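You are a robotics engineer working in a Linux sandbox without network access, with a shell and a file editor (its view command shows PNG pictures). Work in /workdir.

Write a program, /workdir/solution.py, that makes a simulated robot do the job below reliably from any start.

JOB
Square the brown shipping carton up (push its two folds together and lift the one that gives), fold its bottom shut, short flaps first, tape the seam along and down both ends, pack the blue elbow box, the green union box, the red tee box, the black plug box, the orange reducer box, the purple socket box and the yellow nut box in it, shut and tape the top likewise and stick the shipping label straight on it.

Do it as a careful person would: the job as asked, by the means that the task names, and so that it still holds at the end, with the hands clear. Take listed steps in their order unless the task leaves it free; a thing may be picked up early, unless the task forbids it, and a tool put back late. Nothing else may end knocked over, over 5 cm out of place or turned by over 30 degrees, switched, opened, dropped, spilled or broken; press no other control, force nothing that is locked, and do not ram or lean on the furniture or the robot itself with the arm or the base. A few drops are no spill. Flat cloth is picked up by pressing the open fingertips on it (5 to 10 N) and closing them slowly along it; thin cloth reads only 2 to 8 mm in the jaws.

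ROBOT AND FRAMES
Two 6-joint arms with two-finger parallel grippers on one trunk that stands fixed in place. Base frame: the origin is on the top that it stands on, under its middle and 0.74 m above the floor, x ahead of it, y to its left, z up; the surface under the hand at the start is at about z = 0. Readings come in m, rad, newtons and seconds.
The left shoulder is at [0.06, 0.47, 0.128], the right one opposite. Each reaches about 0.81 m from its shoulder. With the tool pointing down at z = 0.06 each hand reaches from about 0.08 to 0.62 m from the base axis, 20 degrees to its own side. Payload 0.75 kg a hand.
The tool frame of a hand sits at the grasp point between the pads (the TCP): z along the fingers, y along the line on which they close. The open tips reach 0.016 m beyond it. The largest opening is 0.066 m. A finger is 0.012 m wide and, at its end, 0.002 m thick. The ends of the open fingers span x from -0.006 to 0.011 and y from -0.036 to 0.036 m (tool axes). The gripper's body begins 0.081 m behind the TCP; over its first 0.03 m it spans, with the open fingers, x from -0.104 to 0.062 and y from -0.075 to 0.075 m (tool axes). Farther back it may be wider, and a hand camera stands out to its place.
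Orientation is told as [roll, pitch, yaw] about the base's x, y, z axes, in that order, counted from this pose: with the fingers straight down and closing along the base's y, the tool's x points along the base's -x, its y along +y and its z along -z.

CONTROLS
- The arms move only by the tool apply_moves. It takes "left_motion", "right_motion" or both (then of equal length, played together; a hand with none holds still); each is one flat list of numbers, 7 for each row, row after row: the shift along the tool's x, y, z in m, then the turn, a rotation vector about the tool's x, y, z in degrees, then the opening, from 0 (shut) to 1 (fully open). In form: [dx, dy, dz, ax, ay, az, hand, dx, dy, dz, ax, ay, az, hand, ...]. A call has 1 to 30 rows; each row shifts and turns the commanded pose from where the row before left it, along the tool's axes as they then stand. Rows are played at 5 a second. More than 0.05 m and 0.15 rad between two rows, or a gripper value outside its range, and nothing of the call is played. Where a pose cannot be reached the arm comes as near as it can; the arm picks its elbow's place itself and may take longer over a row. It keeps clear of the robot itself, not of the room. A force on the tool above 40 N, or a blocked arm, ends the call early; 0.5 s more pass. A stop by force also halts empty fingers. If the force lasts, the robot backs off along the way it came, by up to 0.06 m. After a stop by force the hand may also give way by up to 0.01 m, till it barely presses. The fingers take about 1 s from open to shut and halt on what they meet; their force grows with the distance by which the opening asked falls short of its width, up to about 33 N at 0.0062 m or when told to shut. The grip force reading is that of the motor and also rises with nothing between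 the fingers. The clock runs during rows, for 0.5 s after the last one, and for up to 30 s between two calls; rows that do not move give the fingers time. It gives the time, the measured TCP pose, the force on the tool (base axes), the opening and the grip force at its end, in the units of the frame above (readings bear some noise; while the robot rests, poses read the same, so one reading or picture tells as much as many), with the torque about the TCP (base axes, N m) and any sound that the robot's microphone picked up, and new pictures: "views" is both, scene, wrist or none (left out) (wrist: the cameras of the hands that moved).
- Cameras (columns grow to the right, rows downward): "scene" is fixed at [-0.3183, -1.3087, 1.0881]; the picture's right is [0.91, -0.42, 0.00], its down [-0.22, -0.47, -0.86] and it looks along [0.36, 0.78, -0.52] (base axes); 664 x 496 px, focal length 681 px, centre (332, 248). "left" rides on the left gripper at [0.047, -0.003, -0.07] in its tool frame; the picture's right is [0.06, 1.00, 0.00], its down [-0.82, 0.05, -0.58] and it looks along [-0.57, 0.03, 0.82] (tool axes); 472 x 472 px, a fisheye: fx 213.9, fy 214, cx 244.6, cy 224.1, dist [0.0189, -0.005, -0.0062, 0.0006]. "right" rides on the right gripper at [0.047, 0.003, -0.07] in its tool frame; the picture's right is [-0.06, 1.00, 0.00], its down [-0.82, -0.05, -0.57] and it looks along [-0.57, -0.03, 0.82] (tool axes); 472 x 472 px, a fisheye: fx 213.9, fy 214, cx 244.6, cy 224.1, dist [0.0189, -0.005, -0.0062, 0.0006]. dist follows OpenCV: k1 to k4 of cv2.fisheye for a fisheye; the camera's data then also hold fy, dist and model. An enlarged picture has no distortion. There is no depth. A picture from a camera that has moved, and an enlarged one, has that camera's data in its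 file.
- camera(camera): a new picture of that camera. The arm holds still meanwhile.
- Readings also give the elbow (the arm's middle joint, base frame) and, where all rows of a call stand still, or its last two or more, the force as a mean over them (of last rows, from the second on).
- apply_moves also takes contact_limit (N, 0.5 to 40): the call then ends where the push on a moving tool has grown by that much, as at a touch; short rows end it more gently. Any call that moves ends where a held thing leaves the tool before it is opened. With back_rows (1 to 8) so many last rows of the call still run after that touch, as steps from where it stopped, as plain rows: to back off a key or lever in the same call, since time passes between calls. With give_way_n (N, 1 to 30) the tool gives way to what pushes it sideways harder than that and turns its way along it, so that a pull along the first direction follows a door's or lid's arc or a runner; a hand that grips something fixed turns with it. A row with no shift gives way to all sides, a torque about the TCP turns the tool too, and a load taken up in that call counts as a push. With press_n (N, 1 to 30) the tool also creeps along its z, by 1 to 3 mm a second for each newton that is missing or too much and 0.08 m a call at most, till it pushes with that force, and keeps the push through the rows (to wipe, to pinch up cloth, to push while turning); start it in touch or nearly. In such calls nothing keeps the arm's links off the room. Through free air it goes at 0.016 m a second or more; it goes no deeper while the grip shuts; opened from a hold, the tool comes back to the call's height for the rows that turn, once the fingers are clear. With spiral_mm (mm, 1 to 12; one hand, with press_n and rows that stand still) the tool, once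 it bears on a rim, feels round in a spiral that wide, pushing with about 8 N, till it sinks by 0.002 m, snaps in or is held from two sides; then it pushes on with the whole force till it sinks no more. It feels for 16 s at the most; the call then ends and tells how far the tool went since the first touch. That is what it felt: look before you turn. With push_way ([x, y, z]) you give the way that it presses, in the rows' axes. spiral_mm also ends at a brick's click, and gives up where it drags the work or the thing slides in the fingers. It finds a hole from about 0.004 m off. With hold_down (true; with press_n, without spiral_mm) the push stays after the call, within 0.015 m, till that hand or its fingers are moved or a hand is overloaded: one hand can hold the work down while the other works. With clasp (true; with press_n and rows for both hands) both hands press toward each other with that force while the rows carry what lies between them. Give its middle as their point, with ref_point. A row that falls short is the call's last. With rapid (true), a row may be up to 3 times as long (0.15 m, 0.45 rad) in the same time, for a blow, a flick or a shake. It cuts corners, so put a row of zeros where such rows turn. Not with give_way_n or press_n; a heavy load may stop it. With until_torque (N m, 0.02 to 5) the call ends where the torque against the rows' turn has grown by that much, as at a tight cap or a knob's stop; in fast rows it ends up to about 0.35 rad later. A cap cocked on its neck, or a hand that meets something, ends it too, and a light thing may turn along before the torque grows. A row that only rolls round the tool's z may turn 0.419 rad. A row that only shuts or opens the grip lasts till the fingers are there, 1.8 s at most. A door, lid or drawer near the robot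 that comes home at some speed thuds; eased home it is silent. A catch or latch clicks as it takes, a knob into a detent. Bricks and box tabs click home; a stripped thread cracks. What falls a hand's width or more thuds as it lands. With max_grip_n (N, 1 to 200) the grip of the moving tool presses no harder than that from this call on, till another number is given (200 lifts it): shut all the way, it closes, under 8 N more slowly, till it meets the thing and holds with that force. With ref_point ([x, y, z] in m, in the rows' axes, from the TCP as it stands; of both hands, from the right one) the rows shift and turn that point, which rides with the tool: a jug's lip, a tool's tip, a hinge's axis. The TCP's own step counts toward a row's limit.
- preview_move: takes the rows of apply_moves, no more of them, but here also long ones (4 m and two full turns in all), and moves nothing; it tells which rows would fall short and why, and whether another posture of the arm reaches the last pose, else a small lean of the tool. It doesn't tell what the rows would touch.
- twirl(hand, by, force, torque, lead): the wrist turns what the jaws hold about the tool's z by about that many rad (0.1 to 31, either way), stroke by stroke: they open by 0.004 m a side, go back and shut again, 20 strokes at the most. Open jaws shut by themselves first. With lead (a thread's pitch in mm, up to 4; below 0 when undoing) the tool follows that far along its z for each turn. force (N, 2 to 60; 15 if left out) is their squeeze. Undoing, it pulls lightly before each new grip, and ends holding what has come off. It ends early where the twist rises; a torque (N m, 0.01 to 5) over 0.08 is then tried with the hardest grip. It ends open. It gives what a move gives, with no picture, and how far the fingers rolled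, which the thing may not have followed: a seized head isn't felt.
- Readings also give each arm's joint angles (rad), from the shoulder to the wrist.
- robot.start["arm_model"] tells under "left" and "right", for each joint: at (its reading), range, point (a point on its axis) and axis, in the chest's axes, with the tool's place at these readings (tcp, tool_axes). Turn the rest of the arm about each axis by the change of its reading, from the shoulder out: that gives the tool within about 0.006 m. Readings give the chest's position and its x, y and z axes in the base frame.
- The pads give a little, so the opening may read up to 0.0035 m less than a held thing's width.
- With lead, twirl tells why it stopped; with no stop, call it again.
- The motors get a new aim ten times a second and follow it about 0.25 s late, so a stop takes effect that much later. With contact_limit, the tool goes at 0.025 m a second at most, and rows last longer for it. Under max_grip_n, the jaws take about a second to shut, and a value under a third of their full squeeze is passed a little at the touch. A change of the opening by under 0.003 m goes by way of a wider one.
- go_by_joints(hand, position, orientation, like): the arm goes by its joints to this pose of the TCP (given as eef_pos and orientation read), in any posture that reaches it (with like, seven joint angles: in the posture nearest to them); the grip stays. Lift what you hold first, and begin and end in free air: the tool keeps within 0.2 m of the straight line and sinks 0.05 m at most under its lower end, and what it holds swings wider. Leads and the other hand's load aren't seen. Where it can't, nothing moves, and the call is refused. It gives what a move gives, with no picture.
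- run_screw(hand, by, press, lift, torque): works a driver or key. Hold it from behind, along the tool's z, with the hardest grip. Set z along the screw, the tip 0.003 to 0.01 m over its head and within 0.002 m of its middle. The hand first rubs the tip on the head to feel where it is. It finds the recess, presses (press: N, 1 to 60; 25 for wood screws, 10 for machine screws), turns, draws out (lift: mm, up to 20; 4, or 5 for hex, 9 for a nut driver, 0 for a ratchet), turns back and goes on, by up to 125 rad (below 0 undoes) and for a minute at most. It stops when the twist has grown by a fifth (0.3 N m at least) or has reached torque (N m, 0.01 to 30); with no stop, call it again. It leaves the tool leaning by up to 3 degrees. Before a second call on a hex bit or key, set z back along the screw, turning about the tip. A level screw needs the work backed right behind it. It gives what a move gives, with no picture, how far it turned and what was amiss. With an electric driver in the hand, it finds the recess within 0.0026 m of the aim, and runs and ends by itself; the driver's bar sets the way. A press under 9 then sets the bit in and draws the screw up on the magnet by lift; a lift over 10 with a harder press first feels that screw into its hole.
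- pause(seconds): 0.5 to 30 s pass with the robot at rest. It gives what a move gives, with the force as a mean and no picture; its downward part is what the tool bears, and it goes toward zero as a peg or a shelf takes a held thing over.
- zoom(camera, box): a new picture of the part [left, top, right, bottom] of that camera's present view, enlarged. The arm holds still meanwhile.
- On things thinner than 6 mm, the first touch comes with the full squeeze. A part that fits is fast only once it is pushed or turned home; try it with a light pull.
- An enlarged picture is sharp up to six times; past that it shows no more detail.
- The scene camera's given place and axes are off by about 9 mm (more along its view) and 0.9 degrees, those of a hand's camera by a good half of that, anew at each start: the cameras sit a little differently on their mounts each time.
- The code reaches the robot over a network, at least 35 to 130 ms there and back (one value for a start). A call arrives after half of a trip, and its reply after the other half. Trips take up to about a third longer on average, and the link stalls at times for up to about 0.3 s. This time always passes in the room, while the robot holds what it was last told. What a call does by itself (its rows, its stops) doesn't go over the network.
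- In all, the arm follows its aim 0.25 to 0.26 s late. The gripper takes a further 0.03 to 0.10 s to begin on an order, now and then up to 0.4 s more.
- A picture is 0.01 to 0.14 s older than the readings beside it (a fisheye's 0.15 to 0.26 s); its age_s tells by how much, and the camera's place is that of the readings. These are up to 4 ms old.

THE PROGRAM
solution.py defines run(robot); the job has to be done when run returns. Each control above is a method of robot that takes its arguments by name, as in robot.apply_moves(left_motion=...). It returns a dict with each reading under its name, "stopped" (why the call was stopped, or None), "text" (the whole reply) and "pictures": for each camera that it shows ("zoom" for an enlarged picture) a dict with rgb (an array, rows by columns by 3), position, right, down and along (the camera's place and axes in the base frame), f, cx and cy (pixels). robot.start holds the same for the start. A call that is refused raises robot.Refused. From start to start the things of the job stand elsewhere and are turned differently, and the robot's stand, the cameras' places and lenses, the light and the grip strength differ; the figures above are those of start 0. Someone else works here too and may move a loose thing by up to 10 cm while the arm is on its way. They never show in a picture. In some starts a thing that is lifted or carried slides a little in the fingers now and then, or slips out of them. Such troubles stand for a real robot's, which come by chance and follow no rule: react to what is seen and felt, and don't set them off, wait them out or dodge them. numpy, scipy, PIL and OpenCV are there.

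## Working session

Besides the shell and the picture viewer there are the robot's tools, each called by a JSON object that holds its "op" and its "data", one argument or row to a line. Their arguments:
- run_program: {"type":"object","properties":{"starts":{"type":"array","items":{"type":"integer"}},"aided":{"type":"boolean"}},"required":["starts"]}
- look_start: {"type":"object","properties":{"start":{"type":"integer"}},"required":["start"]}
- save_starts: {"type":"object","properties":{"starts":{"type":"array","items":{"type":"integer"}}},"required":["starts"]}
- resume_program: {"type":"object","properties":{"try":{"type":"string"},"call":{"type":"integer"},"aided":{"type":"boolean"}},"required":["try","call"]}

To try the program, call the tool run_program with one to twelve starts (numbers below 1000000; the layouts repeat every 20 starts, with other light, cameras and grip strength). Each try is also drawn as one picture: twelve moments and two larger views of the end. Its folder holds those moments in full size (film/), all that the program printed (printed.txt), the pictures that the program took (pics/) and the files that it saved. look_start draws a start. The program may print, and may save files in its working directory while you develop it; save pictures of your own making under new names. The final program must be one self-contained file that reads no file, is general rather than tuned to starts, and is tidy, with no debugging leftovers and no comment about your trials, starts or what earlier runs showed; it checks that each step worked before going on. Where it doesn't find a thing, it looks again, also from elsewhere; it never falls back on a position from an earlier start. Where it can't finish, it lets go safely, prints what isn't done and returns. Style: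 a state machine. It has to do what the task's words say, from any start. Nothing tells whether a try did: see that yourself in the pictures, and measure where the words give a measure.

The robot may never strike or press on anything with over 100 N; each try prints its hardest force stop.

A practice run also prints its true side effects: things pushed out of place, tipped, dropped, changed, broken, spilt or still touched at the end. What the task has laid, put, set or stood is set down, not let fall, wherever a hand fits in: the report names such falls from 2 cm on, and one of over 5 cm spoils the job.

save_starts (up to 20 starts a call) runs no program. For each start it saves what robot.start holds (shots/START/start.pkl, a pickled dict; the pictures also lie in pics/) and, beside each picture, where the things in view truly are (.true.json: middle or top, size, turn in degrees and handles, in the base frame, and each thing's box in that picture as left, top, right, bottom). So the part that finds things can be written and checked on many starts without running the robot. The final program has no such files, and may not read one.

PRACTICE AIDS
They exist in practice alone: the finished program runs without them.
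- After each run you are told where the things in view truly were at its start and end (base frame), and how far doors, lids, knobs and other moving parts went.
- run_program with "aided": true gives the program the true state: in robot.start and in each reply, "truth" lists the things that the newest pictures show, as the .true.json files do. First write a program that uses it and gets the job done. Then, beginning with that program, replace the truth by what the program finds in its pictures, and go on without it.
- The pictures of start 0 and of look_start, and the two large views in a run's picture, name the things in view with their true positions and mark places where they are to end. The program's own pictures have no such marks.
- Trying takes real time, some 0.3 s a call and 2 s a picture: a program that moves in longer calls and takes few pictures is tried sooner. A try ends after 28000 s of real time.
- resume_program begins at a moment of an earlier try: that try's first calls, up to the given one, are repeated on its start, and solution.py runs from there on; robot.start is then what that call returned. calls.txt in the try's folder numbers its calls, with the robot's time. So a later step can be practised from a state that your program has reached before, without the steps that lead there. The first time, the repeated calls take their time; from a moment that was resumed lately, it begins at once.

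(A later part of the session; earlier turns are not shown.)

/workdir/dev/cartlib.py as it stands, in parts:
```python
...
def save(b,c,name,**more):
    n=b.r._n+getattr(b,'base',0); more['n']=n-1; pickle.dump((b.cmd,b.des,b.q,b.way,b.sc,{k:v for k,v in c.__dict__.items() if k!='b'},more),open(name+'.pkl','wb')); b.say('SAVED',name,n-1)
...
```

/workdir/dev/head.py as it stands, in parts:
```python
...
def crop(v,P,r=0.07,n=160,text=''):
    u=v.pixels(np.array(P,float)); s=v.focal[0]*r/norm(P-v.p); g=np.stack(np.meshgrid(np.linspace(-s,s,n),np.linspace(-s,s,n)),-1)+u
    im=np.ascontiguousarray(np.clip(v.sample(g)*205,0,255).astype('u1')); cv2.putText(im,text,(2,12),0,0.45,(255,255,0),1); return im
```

```bash
cd /workdir; sed -n '/^class /,$p' src/k_squaring.py; grep -n "STILL_FLAT\|SQUARE_ENOUGH" src/*.py | head; grep -n "def gun_is_home" -A10 src/m_tape.py; ls runs/104_start163/film | tail -4; python3 dev/mont.py tmp/m2.png 3 0.62 $(for s in 152 153 155 157 158 160 163 166 169; do ls runs/104_start$s/film/* | tail -1; done)
```

```text
class Squaring(Carrying):
    def obstacles(self):
        return self.belief.solids([n for n in ("feeder", "leaflet", "gun") if n in self.belief
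                                   and n not in self.belief.holder]) + FIXTURES

    def work_plots(self):
        return [plot(np.r_[self.goal_place[:2], 0], (self.goal_place[2] + turned) * DEG, 0.36, 0.2)
                for turned in (0, 45, 90, 135)]

    def flat_plots(self, place):
        """The bench that is needed for sliding the flat carton to a place and for the left hand beside it."""
        start = place_of(self.belief["carton"])
        stops = [start + t * (place - start) for t in (0.25, 0.6, 1)]
        plots = [plot(np.r_[stop[:2], 0], stop[2] * DEG, FLAT_LENGTH + 0.012, FLAT_DEPTH + 0.012) for stop in stops]
        return plots + [plot(placed(-(FLAT_LENGTH / 2 + 0.06) * X, place), place[2] * DEG, 0.13, 0.05)]

    def flat_place(self):
        """Where the flat carton is best opened: near where it lies, with room for both hands at its folds."""
        belief, obstacles = self.belief, self.obstacles()
        start, outline = place_of(belief["carton"]), rim(FLAT_LENGTH, FLAT_DEPTH, 0.008)
        boxes = np.array([belief.pose(name)[0] for name in BOXES])
        now = gaps_to(placed(outline, start), obstacles).min()
        ranked = []
        grid = itertools.product((0.27, 0.3, 0.33), np.arange(0, 0.25, 0.02), range(-110, -69, 10))
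        for place in [start, *map(np.array, grid)]:
            gaps = [gaps_to(placed(outline, start + t * (place - start)), obstacles).min() for t in (0.2, 0.5, 1)]
            beside = gaps_to(placed(np.array([[FLAT_LENGTH / 2 + 0.08, 0, 0.05]]), place), obstacles)[0]
            if min(gaps) > min(now, 0.008) - 0.002 and gaps[2] > 0.012 and beside > 0.03:
                moved = norm((place - start) / [0.2, 0.2, 50])
                ranked.append((moved + 0.5 * (moved > 0) + 0.25 * (gaps_to(boxes, self.flat_plots(place)) < 0.03).sum(), place))
        best = None
        for cost, place in sorted(ranked, key=lambda r: r[0])[:120]:
            if best is not None and cost > best[0]:
                break
            flat = lying_carton(place, place[2] * DEG, FOLDED_FLAT)
            opened = lying_carton(placed(-WIDTH / 2 * X, place), place[2] * DEG, 85 * DEG)
            score = self.score(lambda h, *v: self.squaring(h, *v, flat), self.FLIPS, ("carton", *BOXES))
            if score < 0:
                continue
            cost += 2.5 * (max(0, 0.75 - score) + np.clip(0.6 - self.ease_of_standing_up(opened), 0, 0.5))
            if best is None or cost < best[0]:
                best = cost, place
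        if best is None:
            raise Trouble("there is no room to open the carton")
        return best[1]

    def sliding(self, hand, lean, roll, goal, lag):
        start = place_of(self.belief["carton"])

        def at(t, z):
            place = start + t * (goal - start)
            R = turn(2, place[2] * DEG) @ turn(1, -lean * SIDE[hand] * DEG) @ turn(2, roll * DEG) @ FINGERS_DOWN
            return tip_pose(placed(np.array([-0.105 * SIDE[hand], 0, z]), place), R, 0.03)

        top, beyond = 2 * CARD + 0.001, 1 + lag / max(0.005, norm((goal - start) * [1, 1, 0.105 * DEG]))
        return {"hover": [at(0, 0.08)], "down": [at(0, 0.03), at(0, top)],
                "slide": [at(t, top) for t in (0.5, beyond, 1)], "leave": [at(1, 0.08)]}

    def slide_flat(self, goal, lag):
        """Drag the flat carton with both hands' fingertips pressed on it; they overshoot by as much as it will lag."""
        arms = self.arms
        variants = [(abs(lean - 15) / 100, lean, roll, goal, lag) for lean in (15, 0, 25) for roll in (0, 180, 90, -90)]
        script = self.prepare("carton", self.sliding, dict.fromkeys(HANDS, variants))
        script.run("down")
        self.bear_down(HANDS, 0.0035)
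        sunk = {h: arms.pose(h).p[2] - script.stages[h]["down"][-1].p[2] for h in HANDS}
        state = self.belief["carton"]
        way = norm(goal[:2] - state[:2])
        self.belief.loosen("carton", carton_noise(0.005 + 0.1 * way, 3))
        state[[0, 1, 3]] = goal * [1, 1, DEG]
        arms.follow(step=0.01, **{h: [shifted(pose, sunk[h] * Z) for pose in script.stages[h]["slide"]] for h in HANDS})
        script.run("leave", step=0.025)
        self.inspect("carton")

    def make_room(self):
        """Carry boxes aside and slide the flat carton to where both of its folds can be reached."""
        for slides_left in (3, 2, 1, 0):
            goal = self.flat_place()
            self.clear_boxes(self.flat_plots(goal) + self.work_plots())
            if not slides_left or norm((place_of(self.belief["carton"]) - goal) / [0.01, 0.008, 4]) < 1:
                return
            self.slide_flat(goal, SLIDING_LAG + 0.004 * (3 - slides_left))

    FLIPS = dict.fromkeys(HANDS, [(0, False), (0, True)])

    def squaring(self, hand, flip, state=None, bench=0.0):
        """The left fingertips stand as a stop at one fold; the right ones push the other fold and lift it."""
        state = self.belief["carton"] if state is None else state
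        u = heading(state[3] / DEG)
        left_fold = state[:3] * FLAT - (LENGTH + WIDTH * np.cos(state[SKEW])) / 2 * u + bench * Z
        pivot = left_fold + (LENGTH - 0.007) * u
        R = rolled(frame(heading(state[3] / DEG + 90 - 90 * SIDE[hand], 55), -u), flip)

        def at(origin, along, z):
            return tip_pose(origin + along * u + z * Z, R, 0.0)

        def arc(radius, angles):
            return [at(pivot, radius * np.cos(a * DEG), radius * np.sin(a * DEG)) for a in angles]

        if hand == "left":
            over = arc(LENGTH + 0.001, 180 - np.linspace(0, OVERFOLD, 9))
            return {"hover": [at(left_fold, -0.012, 0.07)], "down": [at(left_fold, -0.008, 0.02), at(left_fold, -0.008, 0.0)],
                    "over": over[1:-1], "farther": over[-1:], "back": over[-2::-1],
                    "leave": [at(left_fold, -0.035, 0.07), at(left_fold, -0.03, 0.15)]}
        fold, skew = pivot + WIDTH * np.cos(state[SKEW]) * u, state[SKEW] / DEG
        lifting = arc(0.143, np.linspace(max(30, skew - 12), RAISED, 5))
        on_edge, on_wall = lifting[-1], arc(0.128, [RAISED])[0]
        hover, *down = at(fold, 0.025, 0.07), at(fold, 0.025, 0.02), at(fold, 0.025, 0.0)
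        if skew > HALF_OPEN:
            hover, down = shifted(lifting[0], 0.06 * u + 0.04 * Z), [shifted(lifting[0], 0.02 * u)]
        return {"hover": [hover], "down": down,
                "pop": [at(fold, -0.012, 0.013), at(fold, -0.018, 0.053)][:2 * (skew < STILL_FLAT)],
                "raise": lifting, "prop": [shifted(on_wall, 0.05 * u), on_wall], "over": [], "farther": [], "back": [],
                "away": [shifted(on_edge, 0.015 * Z), shifted(on_edge, 0.05 * u + 0.015 * Z)],
                "leave": [shifted(on_edge, 0.06 * u + 0.04 * Z)]}

    def expect_lying(self, left_fold, skew, doubt):
        """The carton lies on its front wall, opened to about this angle."""
        belief = self.belief
        yaw = belief["carton"][3]

        def state(angle):
            return lying_carton(left_fold + (LENGTH + WIDTH * np.cos(angle * DEG)) / 2 * heading(yaw / DEG), yaw, angle * DEG)

        belief.set("carton", state(skew), np.r_[carton_noise(0.004, 2, 0.5, [0.5] * 4, 0.3, 0.001), np.full(4, 0.01)])
        belief.stretch("carton", (state(skew + doubt) - state(skew - doubt)) / 2)
        self.eyes.doubts = [state(angle) for angle in (2, 25, 50, RAISED)]
        return state

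    def pop(self, left_fold):
        """Feel for the right fold, push it toward the left one and lift it, at one height after another."""
        arms, u = self.arms, heading(self.belief["carton"][3] / DEG)
        origin = arms.pose("right").p + arms.held_back("right")[2] * Z

        def move(*places):
            arms.follow(step=0.005, right=[Pose(origin - along * u + z * Z) for along, z in places])
            return arms.held_back("right")

        free = move((0.004, 0.011), (0.008, 0.008)) @ u
        for touch in np.arange(0.012, 0.042, 0.004):
            yielded = move((touch, 0.008)) @ u - free
            if yielded > 0.003:
                break
        touch -= yielded
        for height in (0.0085, 0.0102, 0.0068, 0.005):
            move((touch - 0.012, height + 0.003), (touch - 0.012, height), (touch, height))
            push, rise, more = 0.008, 0.005, 0.0
            for _ in range(3):
                push, rise = push + more, rise + WRIST_YIELD * more
                sunk = -move((touch + push, height + rise))[2]
                more = min(0.026 - push, (POP_FORCE - arms.reply["right_contact_force"] @ u) / 1000)
                if more < 0.002:
                    break
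                rise = sunk
            move(*((touch + push + on, height + rise + up) for on, up in ((0.001, 0.012), (0.003, 0.028), (0.006, 0.04))))
            lying = self.expect_lying(left_fold, 18, 5)
            self.glance("carton", ["right"], guesses=[lying(9), tipped(lying(2), 3), tipped(lying(2), 6)])
            if self.belief["carton"][SKEW] > STILL_FLAT * DEG:
                return
            move((touch + 0.003, height + 0.01), (touch - 0.006, height + 0.002))
            self.expect_lying(left_fold, 2, 1)
        raise Trouble("the fold did not give")

    def square(self):
        """Push the folds together, lift the one that gives, and bend the walls past square so that they stay."""
        arms, belief = self.arms, self.belief
        script = self.prepare("carton", self.squaring, self.FLIPS)
        script.run("down")
        self.bear_down(HANDS if belief["carton"][SKEW] < HALF_OPEN * DEG else ["left"], 0.002)
        level = {h: (arms.pose(h).p + arms.pose(h).R @ TIP_AT + arms.held_back(h))[2] for h in HANDS}
        left_fold = (arms.pose("left").p + arms.pose("left").R @ TIP_AT) * FLAT
        if belief["carton"][SKEW] < STILL_FLAT * DEG:
            script = self.script(lambda h, flip: self.squaring(h, flip, bench=level[h]), script.variants)
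            self.pop(left_fold)
        self.expect_lying(left_fold, RAISED, 10)
        for hold in (0.5, 30, 30, 30):
            script.run("prop" if hold > 1 else "raise", step=0.01)
            script.run("over")
            if norm(arms.held_back("left")) < 0.015:
                script.run("farther", step=0.005, must=False)
            arms.pause(hold)
            script.run("back", "away")
            if hold > 1:
                lying = self.expect_lying(left_fold, RAISED, 6)
                match = self.glance("carton", HANDS, guesses=[lying(65)])
                if match.confirms("carton") and belief["carton"][SKEW] > 81 * DEG:
                    break
        script.run("leave", step=0.025)
        lying = self.expect_lying(left_fold, RAISED, 6)
        self.inspect("carton", guesses=[lying(angle) for angle in (2, 30, 50, 65)])
        if belief["carton"][SKEW] < SQUARE_ENOUGH * DEG:
            raise Trouble("the carton did not stay square")

    PINCHES = {"left": [(abs(slant - 45) / 60, flip, slant) for flip in (False, True) for slant in (45, 55, 35, 65, 72)]}

    def standing_up(self, hand, flip, slant, state=None):
        """Pinch the uppermost of the near flaps and swing the carton up onto its far flaps."""
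        state = self.belief["carton"] if state is None else state
        goal, skew = self.goal_place, state[SKEW]
        grip = np.array([WIDTH / 2 * np.cos(skew) - 0.025, WIDTH / 2 * np.sin(skew) + CARD / 2, LONG_HINGE + 0.044])
        foot = np.array([0, -state[2], -ON_FLAPS])
        first = state[:3] + attitude(state) @ foot
        last = placed(foot * FLAT, goal)

        def at(t, lift, opening, back=0.0):
            R = turn(2, state[3] + t * wrap(goal[2] * DEG - state[3])) @ turn(0, (1 - t) * np.pi / 2)
            dip = 8 * DEG * max(0, 1 - 3 * t)
            fingers = np.array([np.cos(slant * DEG), -np.sin(dip), -np.sin(slant * DEG)])
            tool_R = R @ rolled(frame(fingers, Y), flip)
            return Pose(first + t * (last - first) + lift * Z + R @ (grip - foot) - back * tool_R[:, 2], tool_R, opening)

        return {"hover": [at(0, 0, 0.05, 0.085)], "in": [at(0, 0, 0.05)],
                "swing": [at(t, 0.02, 0.0) for t in np.arange(1, 10) / 9], "down": [at(1, -0.001, 0.0)],
                "open": [at(1, 0, 0.045)] * 2, "leave": [at(1, 0.03, 0.045, 0.07)]}

    def ease_of_standing_up(self, state):
        return self.score(lambda hand, *variant: self.standing_up(hand, *variant, state), self.PINCHES, ("carton", *BOXES))

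    def stand_up(self):
        arms, belief = self.arms, self.belief
        self.rest("right")
        script = self.prepare("carton", self.standing_up, self.PINCHES, ignore=[("carton", i) for i in range(12)])
        script.run("in", step=0.02, slack=0.008)
        arms.grip(left=0.0)
        if not 0.001 < arms.width("left") < 0.007:
            arms.grip(left=0.05)
            raise Trouble("the flap was missed")
        lying = belief["carton"].copy()
        standing = standing_carton(self.goal_place, False, skew=lying[SKEW])
        belief.set("carton", standing, np.r_[carton_noise(0.008, 5, 4, [2] * 4, 0.3, 0.001), np.full(4, 0.02)])
        self.eyes.doubts = [lying]
        script.run("swing", step=0.02)
        script.run("down", "open", "leave", step=0.015)
        self.inspect("carton")
        if abs(belief["carton"][4]) > 10 * DEG:
            raise Trouble("the carton does not stand")


src/k_squaring.py:4:STILL_FLAT, HALF_OPEN, RAISED, OVERFOLD, SQUARE_ENOUGH = 8, 42, 80, 55, 75
src/k_squaring.py:145:                "pop": [at(fold, -0.012, 0.013), at(fold, -0.018, 0.053)][:2 * (skew < STILL_FLAT)],
src/k_squaring.py:191:            if self.belief["carton"][SKEW] > STILL_FLAT * DEG:
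src/k_squaring.py:205:        if belief["carton"][SKEW] < STILL_FLAT * DEG:
src/k_squaring.py:224:        if belief["carton"][SKEW] < SQUARE_ENOUGH * DEG:
src/y_job.py:34:        if self.belief["carton"][SKEW] < SQUARE_ENOUGH * DEG:
src/y_job.py:230:        if self.state == "square" and no_way and self.belief["carton"][SKEW] < STILL_FLAT * DEG:
112:    def gun_is_home(self):
113-        p, G = self.belief.pose("gun")
114-        return norm(p - self.gun_home[0]) < 0.035 and norm(rotvec(G @ self.gun_home[1].T)) < 25 * DEG
115-
116-    def gun_courses(self):
117-        """Ways (cost, poses) for a fallen gun to come nearer to how it belongs, low over the bench. It is laid flat,
118-        or tipped so far that it settles flat, or else stood on edge for a better grip."""
119-        (p, G), (home, H), balls = self.belief.pose("gun"), self.gun_home, CARRIED_BALLS["gun"]
120-        solids = self.belief.solids([n for n in self.belief.things() if n in THINGS and n != "gun"]) + FIXTURES
121-        axis, tilt = cross(heading(azimuth_of(G[:, 2])), Z), np.arccos(np.clip(G[2, 2], -1, 1))
122-        rests = [(lean / 100, H @ G.T @ rot(-axis * lean * DEG) @ G) for lean in (0, 35, 50) if lean * DEG <= tilt]
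08_667s.png
09_868s.png
10_971s.png
11_1132s.png
```

View /workdir/runs/104_start161/film.png

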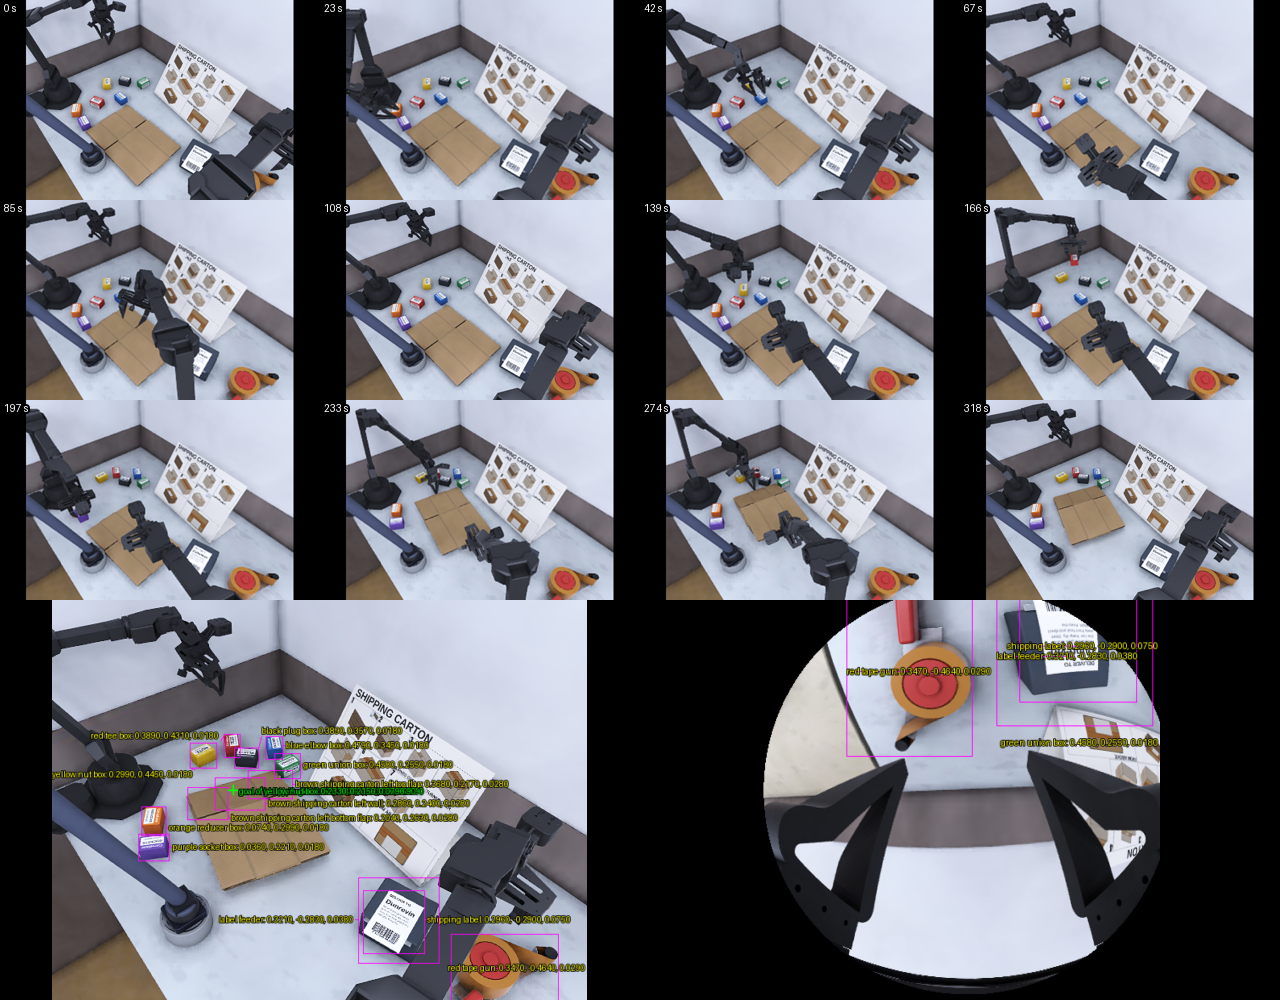

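View /workdir/runs/104_start163/film.png

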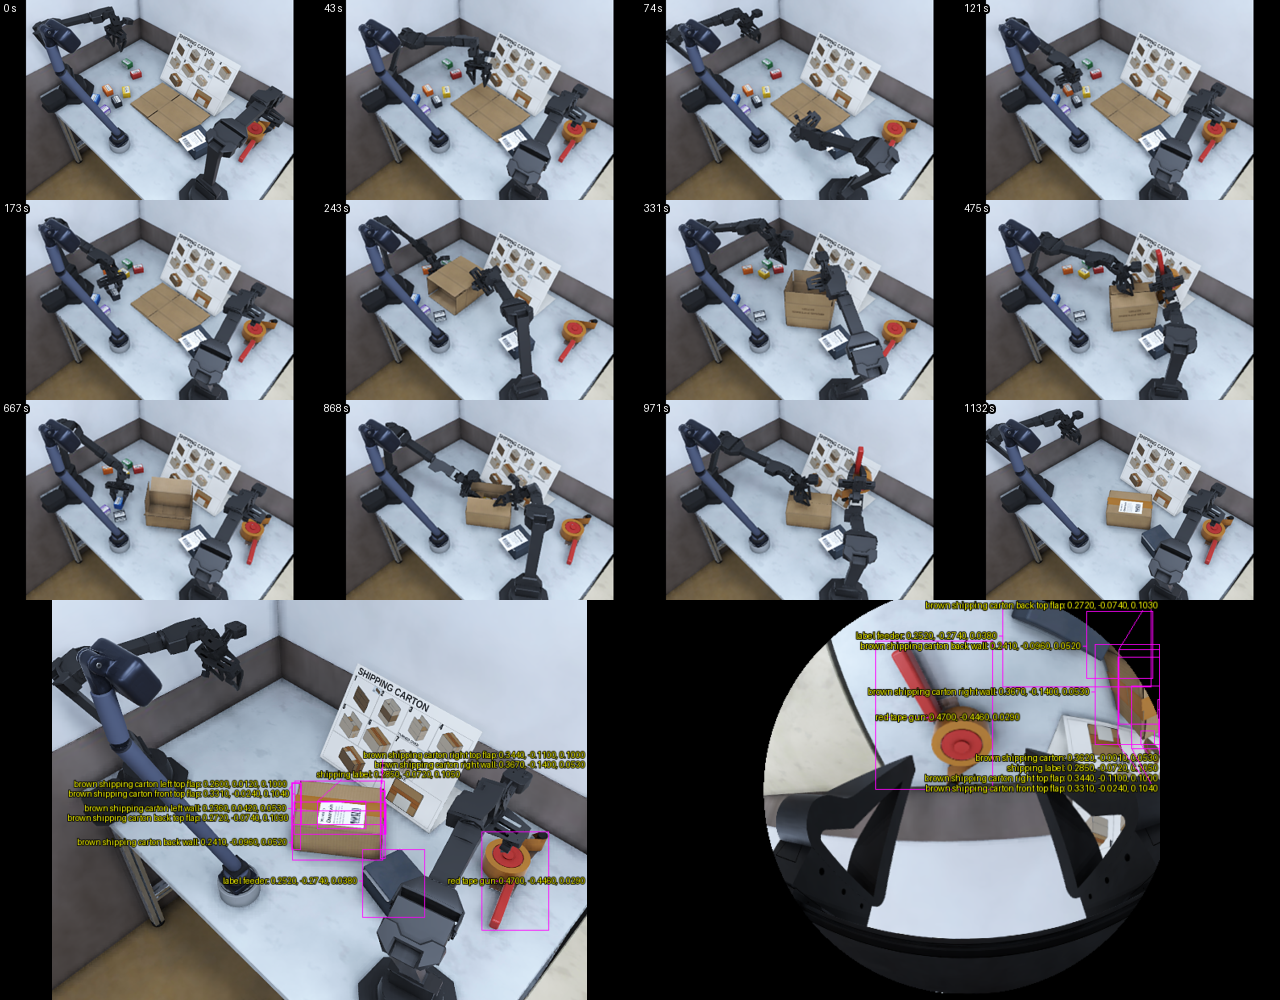

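View /workdir/tmp/m2.png

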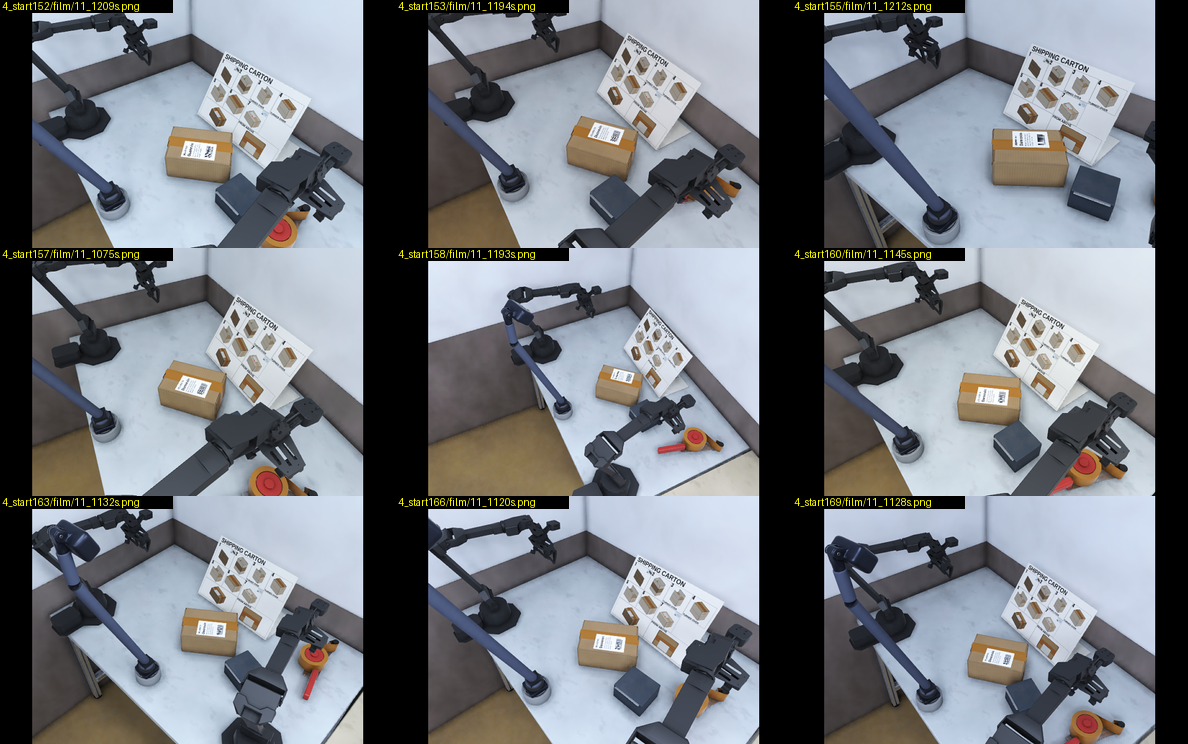

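```bash
cd /workdir; cmp solution.py runs/104_start152/solution.py && echo same file; cat > tmp/ends.py <<'E'
import glob,json,numpy as np
from PIL import Image,ImageDraw
out=Image.new('RGB',(3*520,3*380))
for k,(s,c) in enumerate({152:(168,152),153:(175,147),155:(205,155),157:(162,142),158:(191,135),160:(165,150),163:(178,135),166:(151,148),169:(177,160)}.items()):
    im=Image.open(sorted(glob.glob(f'runs/104_start{s}/film/*'))[-1]).convert('RGB')
    x,y=(c[0]+32)/0.62,c[1]/0.62
    t=im.crop((int(x-85),int(y-62),int(x+85),int(y+62))).resize((520,380),Image.LANCZOS); ImageDraw.Draw(t).text((4,4),str(s),fill=(255,0,0))
    out.paste(t,(k%3*520,k//3*380))
out.save('tmp/m3.png')
E
python3 tmp/ends.py
```

```text
same file
```

View /workdir/tmp/m3.png

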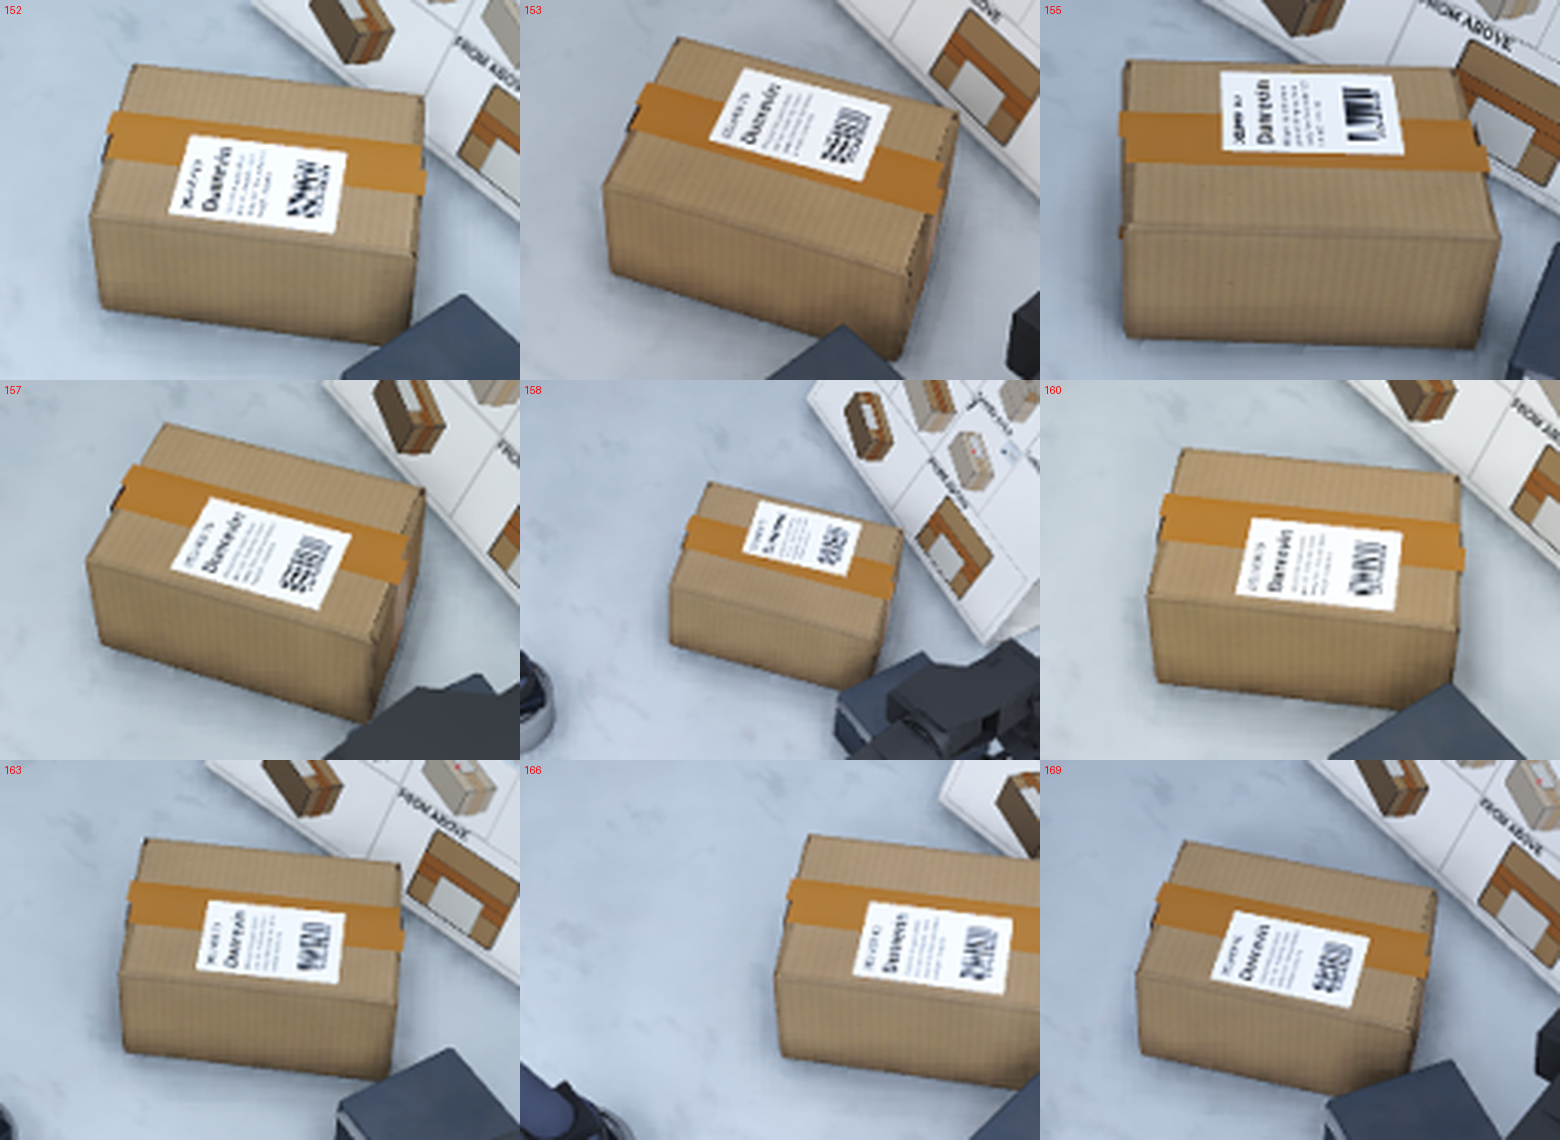

